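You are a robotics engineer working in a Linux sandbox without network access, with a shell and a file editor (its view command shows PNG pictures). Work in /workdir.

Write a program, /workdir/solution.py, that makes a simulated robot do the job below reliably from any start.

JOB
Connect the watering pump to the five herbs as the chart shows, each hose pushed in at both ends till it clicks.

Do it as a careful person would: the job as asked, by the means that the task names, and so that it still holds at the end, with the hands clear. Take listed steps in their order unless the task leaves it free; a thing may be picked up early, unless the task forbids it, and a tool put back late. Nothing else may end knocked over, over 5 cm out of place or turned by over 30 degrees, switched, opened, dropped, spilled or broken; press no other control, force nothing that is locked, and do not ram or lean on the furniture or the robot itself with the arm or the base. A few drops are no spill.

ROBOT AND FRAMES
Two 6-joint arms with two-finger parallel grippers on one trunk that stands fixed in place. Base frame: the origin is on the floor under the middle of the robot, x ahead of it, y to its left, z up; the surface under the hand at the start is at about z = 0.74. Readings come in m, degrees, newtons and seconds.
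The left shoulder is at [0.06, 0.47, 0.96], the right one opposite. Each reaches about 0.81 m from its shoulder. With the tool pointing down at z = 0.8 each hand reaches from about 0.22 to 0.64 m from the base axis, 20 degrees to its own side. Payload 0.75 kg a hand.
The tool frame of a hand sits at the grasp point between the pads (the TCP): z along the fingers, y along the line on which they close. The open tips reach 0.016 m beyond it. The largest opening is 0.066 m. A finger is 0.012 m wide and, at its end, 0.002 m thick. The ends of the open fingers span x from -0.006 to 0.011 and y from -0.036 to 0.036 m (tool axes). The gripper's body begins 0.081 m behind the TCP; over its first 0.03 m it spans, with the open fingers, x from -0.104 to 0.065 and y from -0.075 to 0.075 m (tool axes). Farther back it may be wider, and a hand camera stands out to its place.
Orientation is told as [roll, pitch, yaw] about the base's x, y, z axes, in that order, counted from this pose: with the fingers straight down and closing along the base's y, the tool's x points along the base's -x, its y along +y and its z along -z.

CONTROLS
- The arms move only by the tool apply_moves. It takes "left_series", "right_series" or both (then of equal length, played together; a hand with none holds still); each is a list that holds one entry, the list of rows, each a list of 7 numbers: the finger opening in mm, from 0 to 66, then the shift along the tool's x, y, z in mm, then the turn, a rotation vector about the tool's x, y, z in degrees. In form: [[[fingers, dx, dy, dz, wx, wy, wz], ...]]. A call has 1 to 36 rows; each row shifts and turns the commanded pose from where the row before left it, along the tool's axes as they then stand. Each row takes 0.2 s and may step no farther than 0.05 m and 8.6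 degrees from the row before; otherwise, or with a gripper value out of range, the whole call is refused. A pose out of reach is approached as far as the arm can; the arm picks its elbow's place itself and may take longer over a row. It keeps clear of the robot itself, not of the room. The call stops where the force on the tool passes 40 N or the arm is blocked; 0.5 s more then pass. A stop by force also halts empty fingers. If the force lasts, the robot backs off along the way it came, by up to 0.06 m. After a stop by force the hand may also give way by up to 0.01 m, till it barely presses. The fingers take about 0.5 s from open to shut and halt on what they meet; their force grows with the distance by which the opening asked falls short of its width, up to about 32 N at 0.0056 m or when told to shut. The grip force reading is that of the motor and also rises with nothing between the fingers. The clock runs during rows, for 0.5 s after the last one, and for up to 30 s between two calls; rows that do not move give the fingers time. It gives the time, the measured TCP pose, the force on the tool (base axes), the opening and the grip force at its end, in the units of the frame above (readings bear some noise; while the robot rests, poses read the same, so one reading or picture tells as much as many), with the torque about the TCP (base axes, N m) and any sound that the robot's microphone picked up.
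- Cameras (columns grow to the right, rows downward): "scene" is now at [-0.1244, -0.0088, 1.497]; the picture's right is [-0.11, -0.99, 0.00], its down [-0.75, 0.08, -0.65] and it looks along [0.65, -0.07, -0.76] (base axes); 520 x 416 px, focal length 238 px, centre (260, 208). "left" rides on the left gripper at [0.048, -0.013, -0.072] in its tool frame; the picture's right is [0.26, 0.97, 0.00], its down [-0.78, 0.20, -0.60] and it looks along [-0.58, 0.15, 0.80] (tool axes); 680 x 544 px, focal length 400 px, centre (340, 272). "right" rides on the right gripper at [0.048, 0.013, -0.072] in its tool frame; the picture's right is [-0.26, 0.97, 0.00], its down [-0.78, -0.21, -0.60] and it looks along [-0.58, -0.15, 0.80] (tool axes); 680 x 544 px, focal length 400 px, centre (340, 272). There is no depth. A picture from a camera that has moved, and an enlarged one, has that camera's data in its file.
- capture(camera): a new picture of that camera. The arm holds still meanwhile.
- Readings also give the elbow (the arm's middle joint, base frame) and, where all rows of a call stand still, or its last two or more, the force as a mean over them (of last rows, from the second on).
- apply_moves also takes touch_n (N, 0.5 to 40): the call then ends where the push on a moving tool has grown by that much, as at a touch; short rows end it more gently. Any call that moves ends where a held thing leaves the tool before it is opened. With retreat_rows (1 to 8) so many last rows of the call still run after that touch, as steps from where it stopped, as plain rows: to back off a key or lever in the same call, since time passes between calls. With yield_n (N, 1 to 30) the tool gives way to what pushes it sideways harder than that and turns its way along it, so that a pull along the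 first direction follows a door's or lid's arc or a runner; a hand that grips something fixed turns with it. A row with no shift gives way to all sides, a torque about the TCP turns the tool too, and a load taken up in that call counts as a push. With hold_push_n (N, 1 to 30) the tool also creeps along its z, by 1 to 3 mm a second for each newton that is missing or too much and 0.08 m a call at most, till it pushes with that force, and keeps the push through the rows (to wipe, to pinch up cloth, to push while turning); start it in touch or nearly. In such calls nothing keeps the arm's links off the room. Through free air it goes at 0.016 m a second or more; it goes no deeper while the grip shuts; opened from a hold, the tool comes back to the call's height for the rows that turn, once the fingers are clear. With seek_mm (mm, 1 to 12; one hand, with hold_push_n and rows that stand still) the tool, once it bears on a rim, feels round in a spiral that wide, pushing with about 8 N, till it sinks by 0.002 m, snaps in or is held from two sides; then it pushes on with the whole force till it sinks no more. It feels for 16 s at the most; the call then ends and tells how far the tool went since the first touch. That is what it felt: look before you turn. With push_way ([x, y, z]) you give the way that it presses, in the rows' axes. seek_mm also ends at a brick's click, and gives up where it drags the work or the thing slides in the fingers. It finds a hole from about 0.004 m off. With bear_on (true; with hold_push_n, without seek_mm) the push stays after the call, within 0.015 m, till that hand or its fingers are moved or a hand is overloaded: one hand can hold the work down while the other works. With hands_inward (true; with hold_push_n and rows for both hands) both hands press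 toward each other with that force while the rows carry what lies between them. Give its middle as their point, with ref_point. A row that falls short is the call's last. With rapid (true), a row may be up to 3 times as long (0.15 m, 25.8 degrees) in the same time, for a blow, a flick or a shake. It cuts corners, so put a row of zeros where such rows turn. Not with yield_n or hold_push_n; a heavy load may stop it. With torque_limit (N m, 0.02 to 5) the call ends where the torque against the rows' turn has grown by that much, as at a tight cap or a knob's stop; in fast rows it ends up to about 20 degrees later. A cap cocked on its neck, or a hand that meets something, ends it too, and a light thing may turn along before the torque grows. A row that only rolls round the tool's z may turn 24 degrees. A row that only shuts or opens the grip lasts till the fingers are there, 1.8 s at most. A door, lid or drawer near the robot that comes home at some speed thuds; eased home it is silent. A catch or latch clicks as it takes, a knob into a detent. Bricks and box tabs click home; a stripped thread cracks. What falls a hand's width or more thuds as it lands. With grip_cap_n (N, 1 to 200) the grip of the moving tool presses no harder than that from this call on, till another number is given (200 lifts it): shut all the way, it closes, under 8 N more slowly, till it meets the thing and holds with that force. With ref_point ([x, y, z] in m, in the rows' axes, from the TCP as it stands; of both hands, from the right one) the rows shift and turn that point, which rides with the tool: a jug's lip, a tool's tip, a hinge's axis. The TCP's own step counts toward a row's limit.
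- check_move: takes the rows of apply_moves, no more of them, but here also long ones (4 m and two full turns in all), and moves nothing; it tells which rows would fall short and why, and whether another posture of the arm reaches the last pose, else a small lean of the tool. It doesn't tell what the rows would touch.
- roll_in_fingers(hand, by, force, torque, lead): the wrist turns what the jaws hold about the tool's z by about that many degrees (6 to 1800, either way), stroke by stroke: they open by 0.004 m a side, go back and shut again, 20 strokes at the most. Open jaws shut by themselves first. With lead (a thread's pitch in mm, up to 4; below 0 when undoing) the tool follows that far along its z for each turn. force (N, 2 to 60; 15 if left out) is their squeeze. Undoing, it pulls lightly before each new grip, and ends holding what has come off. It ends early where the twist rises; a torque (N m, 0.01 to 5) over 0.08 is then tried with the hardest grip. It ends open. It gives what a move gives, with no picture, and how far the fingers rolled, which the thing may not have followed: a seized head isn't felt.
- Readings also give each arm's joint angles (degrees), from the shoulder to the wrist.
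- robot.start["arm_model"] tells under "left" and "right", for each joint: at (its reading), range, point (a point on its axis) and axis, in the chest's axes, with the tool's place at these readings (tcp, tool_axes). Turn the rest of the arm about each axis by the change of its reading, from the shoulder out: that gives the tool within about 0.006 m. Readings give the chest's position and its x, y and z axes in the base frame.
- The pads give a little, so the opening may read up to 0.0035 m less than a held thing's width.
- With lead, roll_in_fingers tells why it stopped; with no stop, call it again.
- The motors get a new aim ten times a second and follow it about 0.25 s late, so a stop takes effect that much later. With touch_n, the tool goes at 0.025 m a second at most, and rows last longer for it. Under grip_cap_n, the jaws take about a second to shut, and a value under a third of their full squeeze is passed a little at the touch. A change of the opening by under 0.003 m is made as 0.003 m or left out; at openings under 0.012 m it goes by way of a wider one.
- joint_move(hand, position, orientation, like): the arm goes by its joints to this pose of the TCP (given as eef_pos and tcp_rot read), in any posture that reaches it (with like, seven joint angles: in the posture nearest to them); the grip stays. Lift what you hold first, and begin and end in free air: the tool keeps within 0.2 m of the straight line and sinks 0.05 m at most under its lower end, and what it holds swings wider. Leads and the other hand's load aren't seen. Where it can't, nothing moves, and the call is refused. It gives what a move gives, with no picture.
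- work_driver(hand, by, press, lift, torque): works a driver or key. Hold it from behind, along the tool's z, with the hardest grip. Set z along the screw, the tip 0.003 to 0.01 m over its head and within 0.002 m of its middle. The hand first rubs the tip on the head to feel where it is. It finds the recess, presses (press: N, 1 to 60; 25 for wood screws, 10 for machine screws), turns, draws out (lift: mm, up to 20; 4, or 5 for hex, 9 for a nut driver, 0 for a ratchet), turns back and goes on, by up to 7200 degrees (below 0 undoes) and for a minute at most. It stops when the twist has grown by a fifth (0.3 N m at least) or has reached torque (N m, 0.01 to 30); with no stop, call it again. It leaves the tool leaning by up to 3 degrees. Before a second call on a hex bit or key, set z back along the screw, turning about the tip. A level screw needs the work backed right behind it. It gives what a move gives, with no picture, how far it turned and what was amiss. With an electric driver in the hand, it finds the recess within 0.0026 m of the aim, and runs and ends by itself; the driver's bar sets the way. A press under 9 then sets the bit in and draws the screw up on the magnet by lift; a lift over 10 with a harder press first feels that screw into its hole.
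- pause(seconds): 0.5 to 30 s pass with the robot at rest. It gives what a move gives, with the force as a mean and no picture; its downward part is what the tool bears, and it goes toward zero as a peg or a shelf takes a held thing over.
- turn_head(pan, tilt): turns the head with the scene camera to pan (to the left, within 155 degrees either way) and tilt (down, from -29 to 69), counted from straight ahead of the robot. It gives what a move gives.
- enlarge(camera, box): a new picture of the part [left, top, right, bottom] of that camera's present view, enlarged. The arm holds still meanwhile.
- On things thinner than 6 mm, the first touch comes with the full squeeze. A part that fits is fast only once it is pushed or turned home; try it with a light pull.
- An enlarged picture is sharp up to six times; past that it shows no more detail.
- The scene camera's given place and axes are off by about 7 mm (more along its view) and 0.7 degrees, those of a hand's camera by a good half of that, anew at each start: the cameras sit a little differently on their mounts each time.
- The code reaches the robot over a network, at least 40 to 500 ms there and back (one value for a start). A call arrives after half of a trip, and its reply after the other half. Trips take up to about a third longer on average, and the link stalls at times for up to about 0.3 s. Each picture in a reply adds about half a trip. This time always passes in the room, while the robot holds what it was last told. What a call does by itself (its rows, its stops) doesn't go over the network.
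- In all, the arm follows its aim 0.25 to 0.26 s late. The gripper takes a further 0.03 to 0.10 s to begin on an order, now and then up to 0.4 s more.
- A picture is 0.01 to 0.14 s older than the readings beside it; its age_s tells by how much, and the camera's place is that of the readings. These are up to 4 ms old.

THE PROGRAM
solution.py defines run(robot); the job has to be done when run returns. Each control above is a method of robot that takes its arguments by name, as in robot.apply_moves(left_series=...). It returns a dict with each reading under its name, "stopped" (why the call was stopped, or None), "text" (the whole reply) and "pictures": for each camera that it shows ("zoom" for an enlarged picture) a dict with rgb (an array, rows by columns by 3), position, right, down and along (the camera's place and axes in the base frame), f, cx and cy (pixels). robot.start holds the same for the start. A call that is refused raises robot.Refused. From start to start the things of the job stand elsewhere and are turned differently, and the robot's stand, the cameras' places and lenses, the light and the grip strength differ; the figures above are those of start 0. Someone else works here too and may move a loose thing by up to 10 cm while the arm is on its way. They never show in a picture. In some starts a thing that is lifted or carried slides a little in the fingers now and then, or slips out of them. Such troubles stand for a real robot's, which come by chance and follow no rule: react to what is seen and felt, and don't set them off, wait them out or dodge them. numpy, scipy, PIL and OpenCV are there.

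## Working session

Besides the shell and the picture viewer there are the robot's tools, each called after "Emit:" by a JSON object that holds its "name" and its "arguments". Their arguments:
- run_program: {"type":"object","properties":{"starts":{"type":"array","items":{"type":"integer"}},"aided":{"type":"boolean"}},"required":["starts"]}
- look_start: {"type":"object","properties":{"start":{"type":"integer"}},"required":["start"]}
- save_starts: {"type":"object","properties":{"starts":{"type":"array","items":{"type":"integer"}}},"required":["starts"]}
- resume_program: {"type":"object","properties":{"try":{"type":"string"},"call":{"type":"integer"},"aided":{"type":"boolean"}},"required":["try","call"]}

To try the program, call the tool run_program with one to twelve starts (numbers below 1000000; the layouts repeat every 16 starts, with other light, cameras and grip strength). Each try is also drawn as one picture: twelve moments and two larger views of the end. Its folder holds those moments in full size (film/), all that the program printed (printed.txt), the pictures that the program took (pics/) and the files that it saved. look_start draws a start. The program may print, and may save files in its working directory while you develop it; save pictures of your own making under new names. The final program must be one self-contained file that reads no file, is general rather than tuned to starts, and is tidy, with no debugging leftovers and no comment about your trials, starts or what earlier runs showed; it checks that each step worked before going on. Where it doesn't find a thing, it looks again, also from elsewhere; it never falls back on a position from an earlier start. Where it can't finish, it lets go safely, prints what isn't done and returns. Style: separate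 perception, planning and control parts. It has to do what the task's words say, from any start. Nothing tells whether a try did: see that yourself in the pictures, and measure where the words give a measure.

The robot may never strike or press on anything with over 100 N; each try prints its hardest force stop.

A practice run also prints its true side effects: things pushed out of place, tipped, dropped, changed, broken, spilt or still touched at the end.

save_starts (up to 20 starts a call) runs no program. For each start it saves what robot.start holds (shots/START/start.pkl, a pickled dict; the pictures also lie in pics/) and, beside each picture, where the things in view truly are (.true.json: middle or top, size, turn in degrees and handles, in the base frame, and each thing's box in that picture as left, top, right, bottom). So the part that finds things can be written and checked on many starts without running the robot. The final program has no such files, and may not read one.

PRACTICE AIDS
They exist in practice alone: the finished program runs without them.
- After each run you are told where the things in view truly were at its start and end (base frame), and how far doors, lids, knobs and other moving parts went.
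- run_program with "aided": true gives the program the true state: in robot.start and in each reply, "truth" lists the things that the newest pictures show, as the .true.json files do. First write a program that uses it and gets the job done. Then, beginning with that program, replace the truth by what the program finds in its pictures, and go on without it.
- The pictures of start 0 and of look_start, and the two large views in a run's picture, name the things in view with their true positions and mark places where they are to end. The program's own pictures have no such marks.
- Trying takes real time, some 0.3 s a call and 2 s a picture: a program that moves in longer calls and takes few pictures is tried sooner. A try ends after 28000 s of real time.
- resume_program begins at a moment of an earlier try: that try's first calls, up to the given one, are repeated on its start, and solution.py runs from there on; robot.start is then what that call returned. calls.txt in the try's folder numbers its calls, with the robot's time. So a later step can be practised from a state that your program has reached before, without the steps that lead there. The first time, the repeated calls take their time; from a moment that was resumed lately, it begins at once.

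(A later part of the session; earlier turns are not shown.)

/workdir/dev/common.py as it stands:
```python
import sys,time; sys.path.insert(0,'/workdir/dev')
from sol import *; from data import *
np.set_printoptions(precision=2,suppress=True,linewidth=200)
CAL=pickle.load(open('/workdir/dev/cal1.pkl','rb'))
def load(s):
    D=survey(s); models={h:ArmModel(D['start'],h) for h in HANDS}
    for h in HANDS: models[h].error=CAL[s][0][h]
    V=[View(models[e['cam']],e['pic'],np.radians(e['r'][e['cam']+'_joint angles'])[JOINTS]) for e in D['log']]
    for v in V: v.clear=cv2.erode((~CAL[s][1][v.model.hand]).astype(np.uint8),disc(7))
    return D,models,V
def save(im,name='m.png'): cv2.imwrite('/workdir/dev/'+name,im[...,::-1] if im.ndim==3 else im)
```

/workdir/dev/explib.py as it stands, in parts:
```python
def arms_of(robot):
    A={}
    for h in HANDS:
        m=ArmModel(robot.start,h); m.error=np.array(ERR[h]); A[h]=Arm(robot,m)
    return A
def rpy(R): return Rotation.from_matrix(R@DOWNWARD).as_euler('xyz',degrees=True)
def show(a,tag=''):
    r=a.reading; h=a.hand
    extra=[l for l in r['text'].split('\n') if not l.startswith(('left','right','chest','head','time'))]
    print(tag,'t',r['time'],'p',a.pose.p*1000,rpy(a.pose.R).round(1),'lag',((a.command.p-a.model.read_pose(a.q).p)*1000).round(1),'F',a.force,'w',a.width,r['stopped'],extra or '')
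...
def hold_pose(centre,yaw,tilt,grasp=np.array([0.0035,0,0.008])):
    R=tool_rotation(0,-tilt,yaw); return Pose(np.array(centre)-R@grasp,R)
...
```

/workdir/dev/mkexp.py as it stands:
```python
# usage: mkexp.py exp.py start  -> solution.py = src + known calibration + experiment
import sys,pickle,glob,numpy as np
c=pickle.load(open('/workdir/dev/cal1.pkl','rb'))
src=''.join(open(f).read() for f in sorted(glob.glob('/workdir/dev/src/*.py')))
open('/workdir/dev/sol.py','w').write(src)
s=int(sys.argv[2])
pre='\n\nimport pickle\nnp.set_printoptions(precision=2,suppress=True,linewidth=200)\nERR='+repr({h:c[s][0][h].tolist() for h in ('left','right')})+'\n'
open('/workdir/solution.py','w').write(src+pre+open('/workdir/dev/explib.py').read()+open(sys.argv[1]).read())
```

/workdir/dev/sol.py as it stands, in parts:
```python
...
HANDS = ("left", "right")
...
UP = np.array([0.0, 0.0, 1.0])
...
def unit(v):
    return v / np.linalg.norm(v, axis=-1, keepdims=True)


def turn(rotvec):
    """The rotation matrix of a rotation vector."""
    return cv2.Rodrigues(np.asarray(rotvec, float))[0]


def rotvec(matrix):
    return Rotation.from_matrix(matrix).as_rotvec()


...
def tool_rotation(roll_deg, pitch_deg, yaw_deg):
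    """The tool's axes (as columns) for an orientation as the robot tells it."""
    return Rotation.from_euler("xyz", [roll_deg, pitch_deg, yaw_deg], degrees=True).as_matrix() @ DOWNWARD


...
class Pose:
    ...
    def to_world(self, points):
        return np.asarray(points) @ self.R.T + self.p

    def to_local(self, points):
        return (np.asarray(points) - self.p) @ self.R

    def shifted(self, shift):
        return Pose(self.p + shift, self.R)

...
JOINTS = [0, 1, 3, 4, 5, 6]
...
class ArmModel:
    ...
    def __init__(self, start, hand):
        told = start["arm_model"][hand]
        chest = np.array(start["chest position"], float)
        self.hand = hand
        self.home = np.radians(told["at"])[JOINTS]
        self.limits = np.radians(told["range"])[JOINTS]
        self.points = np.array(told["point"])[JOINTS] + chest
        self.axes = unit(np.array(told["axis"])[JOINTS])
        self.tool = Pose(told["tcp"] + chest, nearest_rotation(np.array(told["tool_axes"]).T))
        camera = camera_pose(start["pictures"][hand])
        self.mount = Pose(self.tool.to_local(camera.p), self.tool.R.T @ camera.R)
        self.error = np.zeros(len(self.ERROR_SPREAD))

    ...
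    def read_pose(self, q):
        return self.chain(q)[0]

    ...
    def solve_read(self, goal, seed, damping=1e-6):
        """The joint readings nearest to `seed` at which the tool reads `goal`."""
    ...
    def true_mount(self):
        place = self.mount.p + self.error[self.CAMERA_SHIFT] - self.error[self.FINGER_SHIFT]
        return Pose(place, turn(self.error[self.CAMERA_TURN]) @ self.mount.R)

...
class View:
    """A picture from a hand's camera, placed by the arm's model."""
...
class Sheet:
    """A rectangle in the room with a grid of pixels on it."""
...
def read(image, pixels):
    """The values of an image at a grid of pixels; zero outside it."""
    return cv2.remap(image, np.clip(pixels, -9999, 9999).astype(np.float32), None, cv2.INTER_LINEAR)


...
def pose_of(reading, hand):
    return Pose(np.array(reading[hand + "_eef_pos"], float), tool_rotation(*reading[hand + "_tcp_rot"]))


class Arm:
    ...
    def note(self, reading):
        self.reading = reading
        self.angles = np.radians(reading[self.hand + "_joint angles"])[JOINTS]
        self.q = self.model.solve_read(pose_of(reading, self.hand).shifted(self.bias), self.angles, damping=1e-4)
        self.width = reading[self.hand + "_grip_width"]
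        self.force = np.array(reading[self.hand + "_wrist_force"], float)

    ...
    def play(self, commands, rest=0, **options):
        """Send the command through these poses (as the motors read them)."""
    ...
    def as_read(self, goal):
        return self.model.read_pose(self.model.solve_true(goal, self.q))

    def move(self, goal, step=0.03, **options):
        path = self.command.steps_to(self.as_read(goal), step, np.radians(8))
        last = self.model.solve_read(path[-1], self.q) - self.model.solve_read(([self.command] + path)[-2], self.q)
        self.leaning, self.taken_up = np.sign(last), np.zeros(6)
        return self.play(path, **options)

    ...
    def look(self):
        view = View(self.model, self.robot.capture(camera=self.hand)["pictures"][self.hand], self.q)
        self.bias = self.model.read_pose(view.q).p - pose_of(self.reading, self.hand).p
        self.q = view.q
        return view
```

View /workdir/dev/m.png

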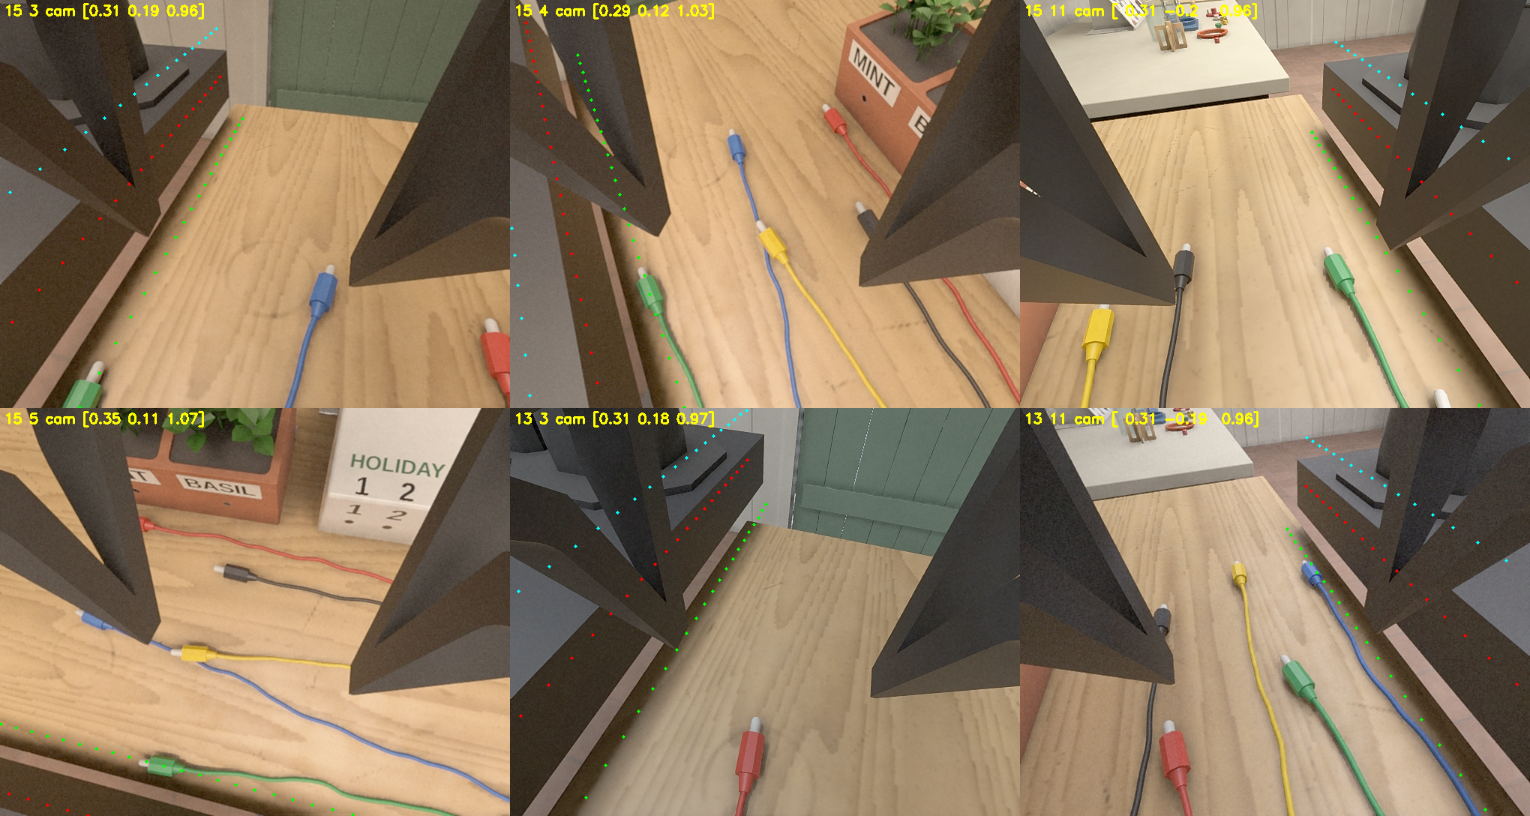

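View /workdir/runs/013_start0/film.png

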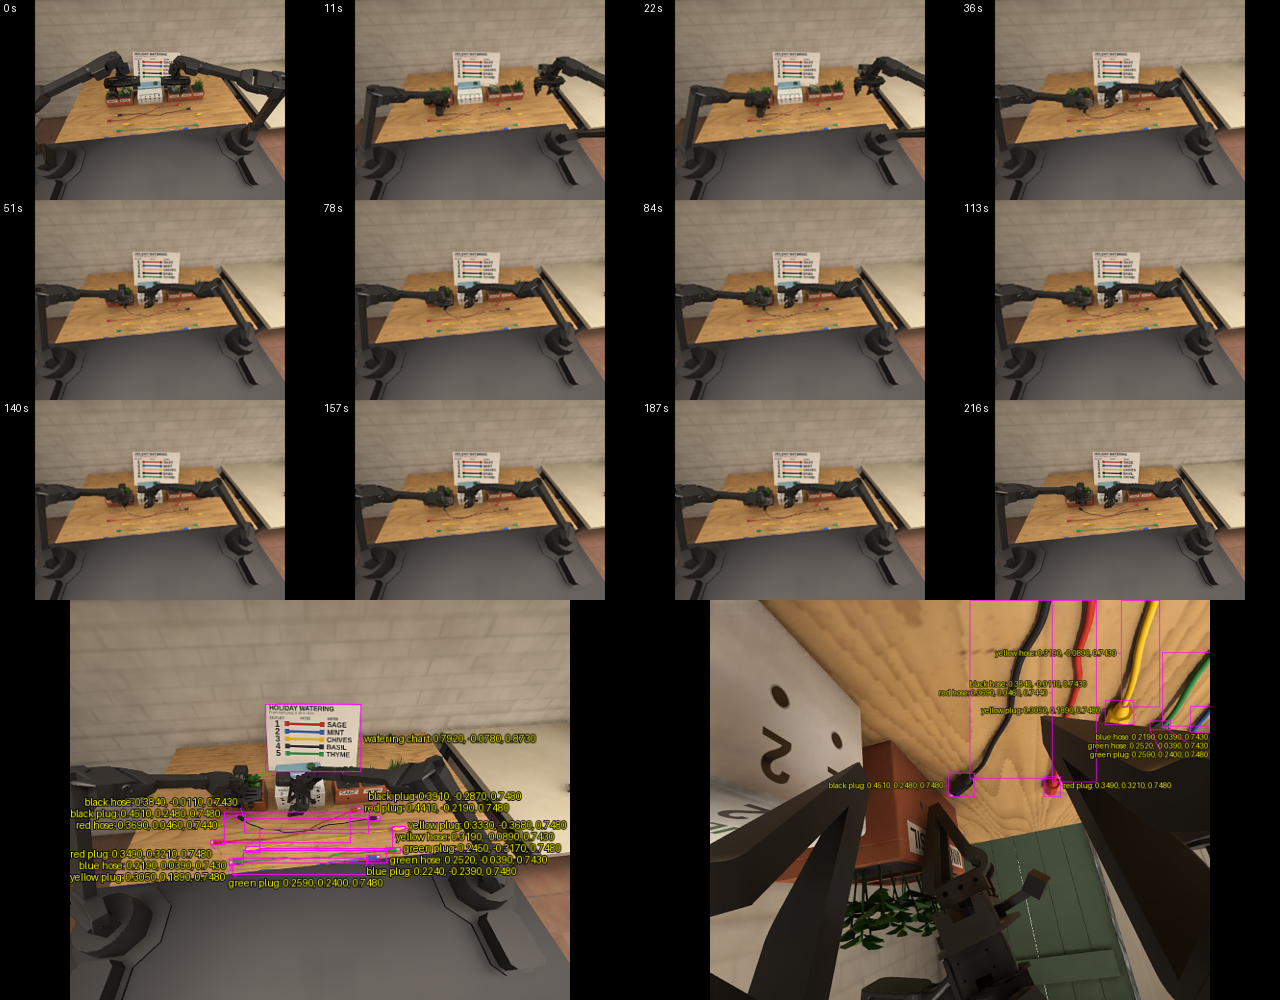

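```bash
cd /workdir && cat >> dev/explib.py <<'E'
def look_pose(a,target,eye,roll=0.0):
    """tool pose whose camera sits at eye and looks at target, picture upside down as usual"""
    z=unit(np.array(target,float)-eye); x=unit(np.cross(UP,z)); y=np.cross(z,x); Rc=np.stack([x,y,z],1)@turn([0,0,roll]); M=a.model.true_mount()
    R=Rc@M.R.T; return Pose(np.array(eye)-R@M.p,R)
E
cat > dev/e1.py <<'E'
def run(robot):
    A=arms_of(robot); a=A['left']; b=A['right']; LOG=[]
    a.opening=0.026
    for yaw in (0,90):
        g=Pose(np.array([0.36,0.13,0.87]),tool_rotation(0,0,yaw)); a.move(g); va=a.look()
        b.move(look_pose(b,[0.36,0.13,0.95],np.array([0.36,-0.2,0.99]))); v=b.look(); LOG.append((v.rgb,v.camera,va.tool))
    for eye,t in (([0.34,-0.2,0.84],[0.16,0.1,0.78]),([0.20,-0.1,1.03],[0.17,0.0,0.74])):
        a.move(Pose(np.array([0.3,0.42,1.02]),tool_rotation(0,0,0)))
        g=look_pose(b,t,np.array(eye)); print(g.p,rpy(g.R)); 
        if g.p[2]<0.78: g.p[2]=0.78
        b.move(g); show(b); v=b.look(); LOG.append((v.rgb,v.camera,va.tool))
    pickle.dump([(r,c.p,c.R,t.p,t.R) for r,c,t in LOG],open('log.pkl','wb'))
    b.move(Pose(np.array([0.3,-0.42,1.02]),tool_rotation(0,0,0)))
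    for tilt in (10,25):
      for roll in (0,15,30):
        R=turn(np.radians(roll)*np.array([0,1,0]))@tool_rotation(0,-tilt,90)
        a.move(Pose(np.array([0.32,0.3,0.86]),R))
        out=[]
        for x in (0.26,0.245,0.23,0.215,0.2,0.185):
            rows=[]; c=a.command
            for goal in (Pose(np.array([x,0.3,0.9]),R),Pose(np.array([x,0.3,0.758]),R)):
                g=a.as_read(goal); rows.append([26,*(c.to_local(g.p)*1000).tolist(),*np.degrees(rotvec(c.R.T@g.R)).tolist()]); c=g
            out.append(robot.check_move(left_series=[rows])['text'][:170])
        print(tilt,roll,[o if i==0 or o!=out[i-1] else '=' for i,o in enumerate(out)])
E
python3 dev/mkexp.py dev/e1.py 0
```

```text
(no output)
```

Emit:
{"name": "run_program", "arguments": {"starts": [0], "aided": true}}

```text
start 0: the program ran to its end; ended at 50 s after 57 calls; force stops 0; side effects: none; picture: runs/014_start0/film.png
truly, at the start (base frame, m): red hose middle [0.392, 0.049, 0.744]; red plug middle [0.351, 0.32, 0.748], turned 5.0 degrees; red plug middle [0.438, -0.221, 0.748], turned 19.0 degrees; blue hose middle [0.219, 0.039, 0.743]; blue plug middle [0.215, 0.318, 0.748], turned 16.0 degrees; blue plug middle [0.224, -0.239, 0.748], turned 34.0 degrees; yellow hose middle [0.319, -0.089, 0.743]; yellow plug middle [0.305, 0.189, 0.748], turned 18.0 degrees; yellow plug middle [0.333, -0.368, 0.748], turned 26.0 degrees; black hose middle [0.38, -0.028, 0.743]; black plug middle [0.392, 0.248, 0.748], turned 27.0 degrees; black plug middle [0.391, -0.304, 0.748], turned 19.0 degrees; green hose middle [0.252, -0.039, 0.743]; green plug middle [0.259, 0.24, 0.748], turned 17.0 degrees; green plug middle [0.245, -0.317, 0.748], turned 15.0 degrees
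truly, at the end (base frame, m): red hose middle [0.392, 0.049, 0.744]; red plug middle [0.351, 0.32, 0.748], turned 5.0 degrees; red plug middle [0.438, -0.221, 0.748], turned 19.0 degrees; blue hose middle [0.219, 0.039, 0.743]; blue plug middle [0.224, -0.239, 0.748], turned 34.0 degrees; yellow hose middle [0.319, -0.089, 0.743]; yellow plug middle [0.305, 0.189, 0.748], turned 18.0 degrees; yellow plug middle [0.333, -0.368, 0.748], turned 26.0 degrees; black hose middle [0.38, -0.028, 0.743]; black plug middle [0.392, 0.248, 0.748], turned 27.0 degrees; black plug middle [0.391, -0.304, 0.748], turned 19.0 degrees; green hose middle [0.252, -0.039, 0.743]; green plug middle [0.259, 0.24, 0.748], turned 17.0 degrees; green plug middle [0.245, -0.317, 0.748], turned 15.0 degrees
ees; no clear posture reaches the last pose from here; it does", "left hand would fall short: row 2 (row 2: the arm would meet the robot's body; short by 0.076 m and 0.0 degrees; no clear posture reaches the last pose from here; it does", "left hand would fall short: row 2 (row 2: the arm would meet the robot's body; short by 0.094 m and 0.0 degrees; no clear posture reaches the last pose from here)"]
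10 15 ['every row is in reach', '=', '=', '=', "left hand would fall short: row 2 (row 2: the arm would meet the robot's body; short by 0.064 m and 0.0 degrees; no clear posture reaches the last pose from here; it does", "left hand would fall short: row 2 (row 2: the arm would meet the robot's body; short by 0.091 m and 0.0 degrees; no clear posture reaches the last pose from here)"]
10 30 ['every row is in reach', '=', '=', '=', '=', "left hand would fall short: row 2 (row 2: the arm would meet the robot's body; short by 0.087 m and 0.0 degrees; no clear posture reaches the last pose from here)"]
25 0 ['every row is in reach', "left hand would fall short: row 2 (row 2: the arm would meet the robot's body; short by 0.015 m and 0.0 degrees; no clear posture reaches the last pose from here; it does", '=', "left hand would fall short: row 2 (row 2: the arm would meet the robot's body; short by 0.053 m and 0.0 degrees; no clear posture reaches the last pose from here; it does", "left hand would fall short: row 2 (row 2: the arm would meet the robot's body; short by 0.082 m and 0.0 degrees; no clear posture reaches the last pose from here; it does", "left hand would fall short: row 2 (row 2: the arm would meet the robot's body; short by 0.097 m and 0.0 degrees; no clear posture reaches the last pose from here)"]
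25 15 ['every row is in reach', '=', '=', '=', "left hand would fall short: row 2 (row 2: the arm would meet the robot's body; short by 0.076 m and 0.0 degrees; no clear posture reaches the last pose from here; it does", "left hand would fall short: row 2 (row 2: the arm would meet the robot's body; short by 0.093 m and 0.0 degrees; no clear posture reaches the last pose from here)"]
25 30 ['every row is in reach', '=', '=', '=', "left hand would fall short: row 2 (row 2: the arm would meet the robot's body; short by 0.085 m and 0.0 degrees; another posture of the arm reaches the last pose)", "left hand would fall short: row 2 (row 2: the arm would meet the robot's body; short by 0.088 m and 0.0 degrees; no clear posture reaches the last pose from here)"]
```

```bash
cd /workdir/dev && head -3 ../runs/014_start0/printed.txt | cut -c1-200; cat > t8.py <<'E'
from common import *
L=pickle.load(open('/workdir/runs/014_start0/log.pkl','rb')); ims=[]
for i,(rgb,cp,cR,tp,tR) in enumerate(L):
    cam=Pose(cp,cR); tool=Pose(tp,tR); rgb=(255*(rgb/255.)**0.55).astype(np.uint8)
    def proj(P): l=cam.to_local(P); return np.array([339.5,271.5])+400.5*l[...,:2]/np.maximum(l[...,2:],1e-3)
    if i<2:
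        ax=np.eye(3)[i]; sh=Sheet(tool.to_world(-0.14*ax+[0,0,-0.24]),tool.R@ax,tool.R[:,2],(0.28,0.27),0.0004)
        im=read(rgb,proj(sh.points))
        for k in range(-140,141,20):
            u=int((k+140)/0.4); cv2.line(im,(u,0),(u,700),(0,120,255) if k else (255,0,0),1); cv2.putText(im,str(k),(u+2,10),0,.35,(255,255,0))
        for k in range(-240,30,20):
            u=int((k+240)/0.4); cv2.line(im,(0,u),(700,u),(0,120,255) if k else (255,0,0),1); cv2.putText(im,str(k),(2,u-2),0,.35,(255,255,0))
        ims.append(im[:675,:700])
    else:
        im=rgb.copy()
        for x,z,c in ((0.175,0.74,(0,255,0)),(0.16,0.76,(255,0,0)),(0.16,0.83,(0,255,255))):
            P=np.stack([np.full(120,x),np.linspace(-.6,.6,120),np.full(120,z)],1); k=cam.to_local(P)[:,2]>0.02
            for u in proj(P[k]):
                if abs(u).max()<2000: cv2.circle(im,tuple(u.astype(int)),2,c,-1)
        ims.append(cv2.copyMakeBorder(im[::-1,::-1],0,0,0,20,0))
save(np.vstack([np.hstack(ims[:2]),np.hstack(ims[2:])]))
E
python3 t8.py
```

```text
[ 0.29 -0.12  0.82] [-14.05 -41.44 141.2 ]
 t 17.9 p [ 297.75 -119.83  824.53] [-15.3 -41.4 141.7] lag [-3.3  1.2 -5. ] F [ 0.5 -0.7  2.5] w 0.066 None 
[ 0.19 -0.07  0.94] [  4.26  16.6  122.4 ]
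```

View /workdir/dev/m.png

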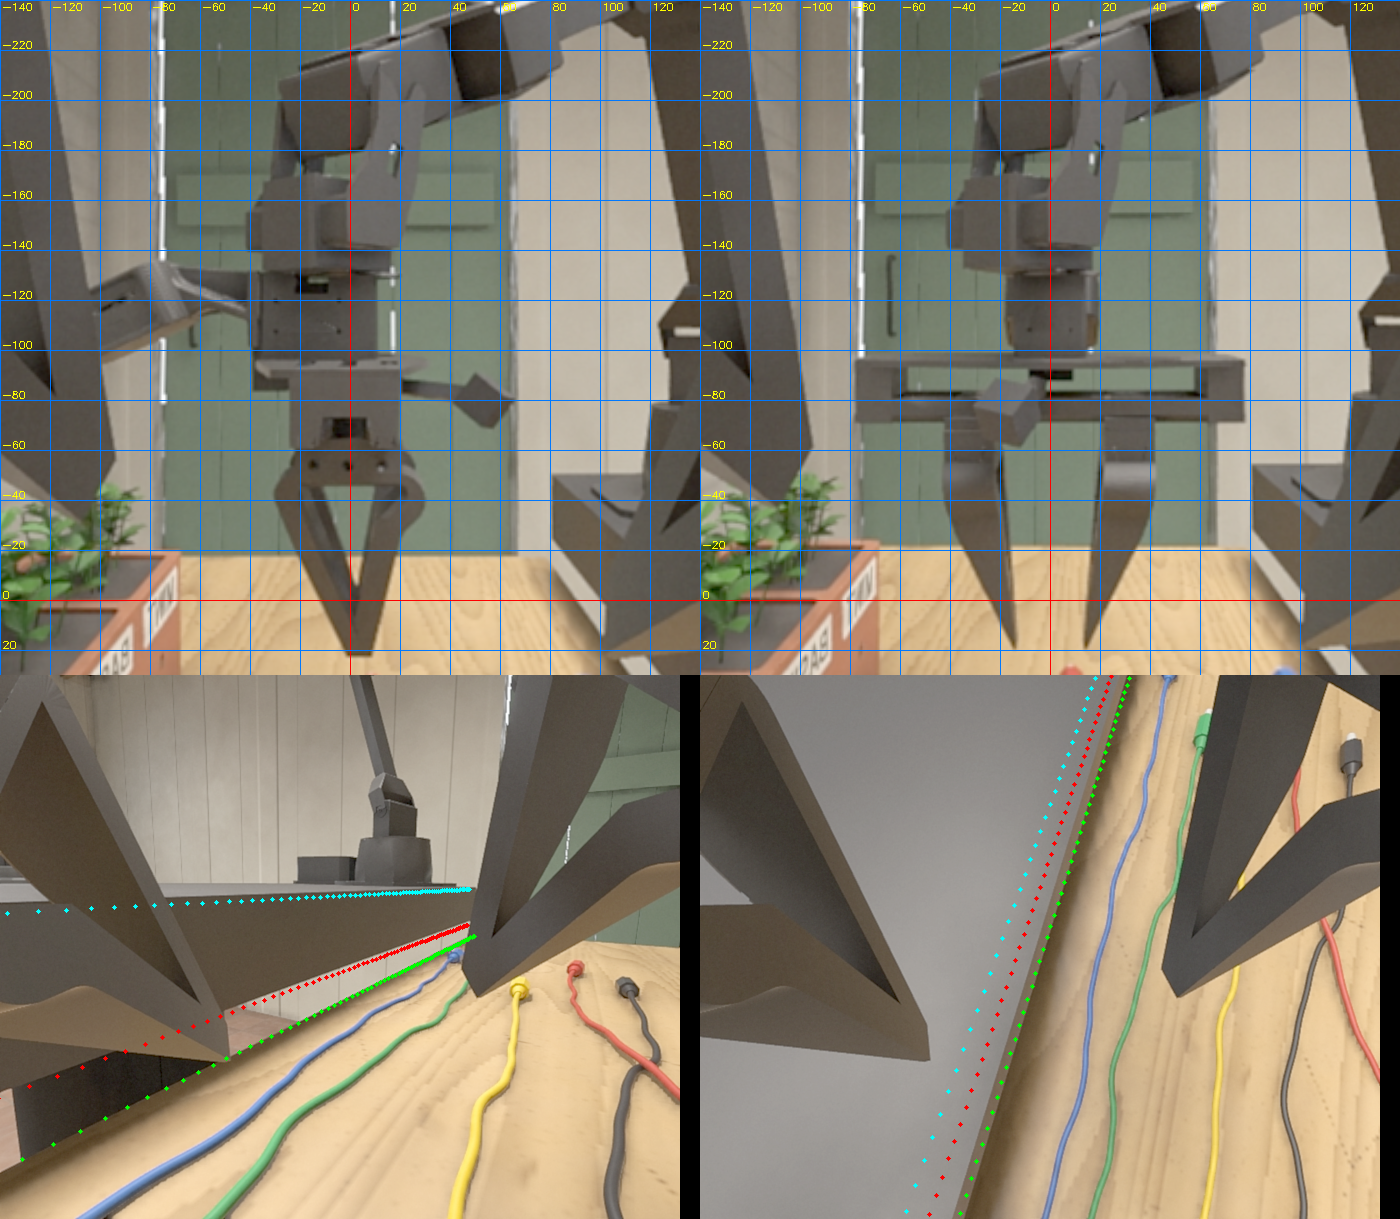

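```bash
cd /workdir/dev && cat > t9.py <<'E'
from common import *
np.set_printoptions(precision=3)
for s in (0,3,9):
    D,models,V=load(s)
    for h in HANDS:
        m=models[h]; A=[];B=[];P=[];Rr=[];PL=[]
        for v,e in zip(V,D['log']):
            if e['cam']!=h: continue
            ang=np.radians(e['r'][h+'_joint angles'])[JOINTS]; ps=pose_of(e['r'],h); q=m.solve_read(ps,ang); t=m.read_pose(v.q)
            A.append(ang-v.q); B.append(q-v.q); P.append(ps.p-t.p); Rr.append(rotvec(t.R.T@ps.R)); PL.append(t.R.T@(ps.p-t.p))
        print(s,h,'ang',np.degrees(np.mean(A,0)),np.degrees(np.std(A,0)),'\n   poseq sd',np.degrees(np.std(B,0)),'pos',np.mean(P,0)*1e3,np.std(P,0)*1e3,'local sd',np.std(PL,0)*1e3,'rot',np.degrees(np.mean(Rr,0)),np.degrees(np.std(Rr,0)))
E
python3 t9.py
```

```text
0 left ang [ 0.015  0.063 -0.094  0.031  0.032  0.046] [0.034 0.183 0.244 0.189 0.187 0.203] 
   poseq sd [0.021 0.193 0.238 0.188 0.177 0.187] pos [ 0.167 -0.55   0.02 ] [0.657 0.488 0.398] local sd [0.429 0.549 0.412] rot [ 0.055  0.016 -0.057] [0.057 0.187 0.161]
0 right ang [ 0.036  0.012  0.033  0.019 -0.062 -0.01 ] [0.126 0.17  0.223 0.12  0.087 0.131] 
   poseq sd [0.138 0.136 0.201 0.106 0.099 0.112] pos [-0.217  0.107 -0.247] [0.531 0.68  0.163] local sd [0.638 0.462 0.31 ] rot [-0.04   0.025 -0.029] [0.054 0.087 0.126]
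3 left ang [ 0.035 -0.004 -0.04   0.03   0.028  0.035] [0.022 0.098 0.159 0.081 0.153 0.08 ] 
   poseq sd [0.047 0.101 0.176 0.082 0.134 0.08 ] pos [-0.212 -0.536  0.08 ] [0.308 0.394 0.216] local sd [0.364 0.533 0.252] rot [ 0.016 -0.036 -0.036] [0.061 0.078 0.099]
3 right ang [-0.034 -0.076  0.039  0.008  0.047  0.008] [0.036 0.085 0.146 0.117 0.121 0.105] 
   poseq sd [0.043 0.108 0.18  0.093 0.138 0.091] pos [-0.258 -0.475  0.23 ] [0.316 0.309 0.152] local sd [0.478 0.347 0.159] rot [-0.023 -0.01   0.06 ] [0.083 0.08  0.053]
9 left ang [-0.05   0.088 -0.086  0.037  0.005  0.054] [0.019 0.105 0.142 0.123 0.085 0.143] 
   poseq sd [0.043 0.091 0.136 0.139 0.087 0.149] pos [ 0.367 -0.301 -0.102] [0.54  0.511 0.392] local sd [0.437 0.536 0.475] rot [ 0.037  0.027 -0.084] [0.052 0.114 0.108]
9 right ang [ 0.007 -0.07   0.05   0.064 -0.047  0.007] [0.056 0.21  0.302 0.169 0.275 0.219] 
   poseq sd [0.079 0.186 0.316 0.195 0.276 0.281] pos [-0.096  0.104  0.223] [0.486 0.503 0.216] local sd [0.536 0.403 0.249] rot [-0.069  0.013  0.055] [0.092 0.199 0.189]
```

```bash
cd /workdir && cat > dev/e1.py <<'E'
def run(robot):
    A=arms_of(robot); a=A['left']; b=A['right']; out=open('out.txt','w')
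    b.move(Pose(np.array([0.3,-0.42,1.02]),tool_rotation(0,0,0)))
    a.opening=0.02
    g=hold_pose([0.40,0.2,0.79],0,27); a.move(g.shifted([-0.04,0,0.03])); a.move(g,step=0.01)
    m=a.model; q0=a.q.copy(); aim=m.solve_read(a.command,a.q); aim0=aim.copy()
    def rd(): return m.solve_read(pose_of(a.reading,'left'),a.angles)
    def rep(tag):
        q1=rd(); v=View(m,robot.capture(camera='left')['pictures']['left'],a.q); a.note(robot.pause(seconds=1.0)); q2=rd()
        print(tag,'aim',np.degrees(aim-aim0),'read',np.degrees(q1-q0),'pic-read',np.degrees(v.q-q1),'later-read',np.degrees(q2-q1),file=out)
    rep('0')
    for j,steps in ((4,[.15]*4+[-.15]*5),(1,[.15]*2+[-.4]*3+[-.15]*4)):
        for d in steps:
            aim[j]+=np.radians(d); a.play([m.read_pose(aim)],rest=1); rep(j)
    for i in range(6):
        a.play([a.command.shifted([0.003,0,0])],rest=1); aim=m.solve_read(a.command,a.q); print('lag',np.degrees(aim-rd()),(a.command.p-m.read_pose(rd()).p)*1000,file=out)
    # plants: sweep the shut fingers through the leaves
    a.opening=0.0
    a.move(Pose(np.array([0.43,0.2,0.88]),tool_rotation(0,-40,0))); show(a,'before')
    a.move(Pose(np.array([0.55,0.2,0.885]),tool_rotation(0,-40,0)),step=0.005,touch_n=6); show(a,'in leaves'); a.look()
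    a.move(Pose(np.array([0.43,0.2,0.88]),tool_rotation(0,-40,0)))
E
python3 dev/mkexp.py dev/e1.py 0
```

```text
(no output)
```

Emit:
{"name": "run_program", "arguments": {"starts": [0], "aided": true}}

```text
start 0: the program ran to its end; ended at 87 s after 69 calls; force stops 0; side effects: none; picture: runs/015_start0/film.png
truly, at the start (base frame, m): red hose middle [0.392, 0.049, 0.744]; red plug middle [0.351, 0.32, 0.748], turned 5.0 degrees; red plug middle [0.438, -0.221, 0.748], turned 19.0 degrees; blue hose middle [0.219, 0.039, 0.743]; blue plug middle [0.215, 0.318, 0.748], turned 16.0 degrees; blue plug middle [0.224, -0.239, 0.748], turned 34.0 degrees; yellow hose middle [0.319, -0.089, 0.743]; yellow plug middle [0.305, 0.189, 0.748], turned 18.0 degrees; yellow plug middle [0.333, -0.368, 0.748], turned 26.0 degrees; black hose middle [0.38, -0.028, 0.743]; black plug middle [0.392, 0.248, 0.748], turned 27.0 degrees; black plug middle [0.391, -0.304, 0.748], turned 19.0 degrees; green hose middle [0.252, -0.039, 0.743]; green plug middle [0.259, 0.24, 0.748], turned 17.0 degrees; green plug middle [0.245, -0.317, 0.748], turned 15.0 degrees
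truly, at the end (base frame, m): red hose middle [0.392, 0.049, 0.744]; red plug middle [0.351, 0.32, 0.748], turned 5.0 degrees; red plug middle [0.438, -0.221, 0.748], turned 19.0 degrees; blue hose middle [0.219, 0.039, 0.743]; blue plug middle [0.224, -0.239, 0.748], turned 34.0 degrees; yellow hose middle [0.319, -0.089, 0.743]; yellow plug middle [0.305, 0.189, 0.748], turned 18.0 degrees; yellow plug middle [0.333, -0.368, 0.748], turned 26.0 degrees; black hose middle [0.38, -0.028, 0.743]; black plug middle [0.392, 0.248, 0.748], turned 27.0 degrees; black plug middle [0.391, -0.304, 0.748], turned 19.0 degrees; green hose middle [0.252, -0.039, 0.743]; green plug middle [0.259, 0.24, 0.748], turned 17.0 degrees; green plug middle [0.245, -0.317, 0.748], turned 15.0 degrees; watering chart middle [0.792, -0.078, 0.873], turned -99.0 degrees
before t 83.5 p [430.49 196.62 875.77] [ -0.2 -39.2   0.4] lag [-0.5  3.4  4.1] F [ 3.7 -4.7 -1.8] w 0.0 None 
in leaves t 85.6 p [447.17 198.8  879.79] [ -0.2 -39.5   0.5] lag [ 0. -0.  0.] F [ 3.6 -3.5 -1.3] w 0.0 stopped in row 6 (left hand): the force on the tool changed by as much as was asked; the commanded pose now lies on the row's line, as far along as the tool got ["stopped in row 6 (left hand): the force on the tool changed by as much as was asked; the commanded pose now lies on the row's line, as far along as the tool got"]
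```

```bash
cd /workdir && cat runs/015_start0/out.txt | sed 's/  */ /g'
```

```text
0 aim [0. 0. 0. 0. 0. 0.] read [-0. -0. -0. 0. 0. -0.] pic-read [-0.02 -0.01 -0.08 -0.01 0.01 -0.07] later-read [-0.03 0.06 -0.12 -0.1 -0.08 0.03]
4 aim [0. 0. 0. 0. 0.15 0. ] read [-0.01 0.09 -0.22 -0.07 0.17 0.01] pic-read [-0.01 -0.15 0.1 0.06 -0.01 -0.08] later-read [-0.05 -0.03 0.01 -0.16 -0.12 0.09]
4 aim [0. 0. 0. 0. 0.3 0. ] read [-0.08 0.07 -0.26 -0.18 0.07 0.03] pic-read [-0.01 -0.08 -0.01 0.18 0.09 -0.15] later-read [-0. 0.02 -0.07 0.07 0.03 -0.08]
4 aim [0. 0. 0. 0. 0.45 0. ] read [-0.09 0.17 -0.41 -0.1 0.11 -0.07] pic-read [-0.01 -0.15 0.07 0.02 0.07 -0.05] later-read [-0.02 -0. 0. 0. -0.01 -0.02]
4 aim [0. 0. 0. 0. 0.6 0. ] read [-0.11 0.17 -0.41 -0.1 0.1 -0.09] pic-read [ 0.03 -0.12 0.07 -0.03 0.08 0.05] later-read [-0.02 0.01 0. -0.02 -0.02 0. ]
4 aim [0. 0. 0. 0. 0.45 0. ] read [-0.14 0.18 -0.4 -0.12 0.07 -0.09] pic-read [ 0.03 -0.14 0.07 -0.01 0.1 0.03] later-read [ 0.02 0. 0.04 -0.28 -0.03 0.29]
4 aim [0. 0. 0. 0. 0.3 0. ] read [-0.14 0.18 -0.36 -0.4 0.03 0.18] pic-read [ 0.03 -0.13 0.01 0.27 0.15 -0.24] later-read [ 0.04 0.03 -0.06 0. 0.14 0.02]
4 aim [0. 0. 0. 0. 0.15 0. ] read [-0.18 0.19 -0.39 -0.17 0.14 -0.07] pic-read [ 0.06 -0.13 0.05 0.03 0.1 0.05] later-read [-0. -0.01 -0. 0.02 0.01 -0.03]
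4 aim [0. 0. 0. 0. 0. 0.] read [-0.16 0.2 -0.46 0.08 0.35 -0.21] pic-read [ 0.03 -0.13 0.07 0.01 -0.02 -0. ] later-read [ 0. -0.01 0.03 -0.22 -0.13 0.21]
4 aim [ 0. 0. 0. 0. -0.15 0. ] read [-0.18 0.17 -0.46 -0.12 -0.31 -0.15] pic-read [ 0.01 -0.09 -0.04 0.2 0.14 -0.19] later-read [ 0. 0.02 0. -0.02 -0.01 0.03]
1 aim [ 0. 0.15 0. 0. -0.15 0. ] read [-0.19 0.21 -0.52 -0.3 -0.34 -0.27] pic-read [ 0.01 -0.09 -0.01 0.1 0.06 -0.07] later-read [-0.01 0. 0.05 -0.08 -0.05 0.08]
1 aim [ 0. 0.3 0. 0. -0.15 0. ] read [-0.21 0.23 -0.47 -0.58 -0.51 -0.02] pic-read [ 0.05 -0.14 0.05 0.01 0.11 0.07] later-read [-0.01 0. 0.05 -0.08 -0.04 0.08]
1 aim [ 0. -0.1 0. 0. -0.15 0. ] read [-0.2 0.24 -0.41 0.13 -0.22 -0.44] pic-read [-0.02 -0.14 0.07 0.09 0.05 -0.05] later-read [ 0.03 0.02 -0.08 0.05 0.09 0.05]
1 aim [ 0. -0.5 0. 0. -0.15 0. ] read [-0.23 0.24 -0.47 -0.24 -0.21 -0.16] pic-read [ 0.04 -0.1 0.06 -0.04 0.07 0.06] later-read [ 0.02 -0.01 0. -0.22 0. 0.21]
1 aim [ 0. -0.9 0. 0. -0.15 0. ] read [-0.25 0.16 -0.49 -0.04 -0.3 -0.29] pic-read [ 0.02 -0.12 0.06 -0.02 0.04 0.07] later-read [ 0. -0.03 -0.01 -0.13 -0.08 0.11]
1 aim [ 0. -1.05 0. 0. -0.15 0. ] read [-0.23 0.05 -0.39 -0.22 -0.46 -0.03] pic-read [ 0. -0.09 -0.04 0.19 0.12 -0.18] later-read [ 0.02 -0.03 -0.03 0.07 0.1 0.03]
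1 aim [ 0. -1.2 0. 0. -0.15 0. ] read [-0.23 -0.03 -0.47 0.4 -0.11 -0.63] pic-read [-0.05 -0.1 -0.01 0.19 0.07 -0.2 ] later-read [-0.03 -0.02 -0.14 0.23 0.11 -0.27]
1 aim [ 0. -1.35 0. 0. -0.15 0. ] read [-0.25 -0.31 -0.57 -0.11 -0.17 -0.22] pic-read [-0.02 -0.08 0.02 0.02 0.08 -0.03] later-read [ 0.02 -0.04 -0. -0.17 0.02 0.16]
1 aim [ 0. -1.5 0. 0. -0.15 0. ] read [-0.27 -0.38 -0.58 0.02 -0.18 -0.29] pic-read [-0. -0.08 0.01 -0.02 0.09 0.05] later-read [ 0.02 -0. -0.07 -0.13 0.05 0.11]
lag [-0.4 -0.47 -0.11 -0.86 -0.12 0.34] [4.55 0.61 4.73]
lag [-0.44 -0.19 -0.25 -0.81 -0.22 0.14] [4.85 0.31 3.23]
lag [-0.37 0.06 -0.29 -0.74 -0.13 0.19] [4.15 0.61 1.43]
lag [-0.36 0.3 -0.09 -0.96 -0.21 0.36] [ 3.05 1.81 -1.17]
lag [-0.42 0.32 -0.18 -0.84 -0.18 0.19] [ 3.55 1.81 -0.97]
lag [-0.26 0.44 -0.24 -0.99 -0.12 0.56] [ 3.05 1.11 -1.57]
```

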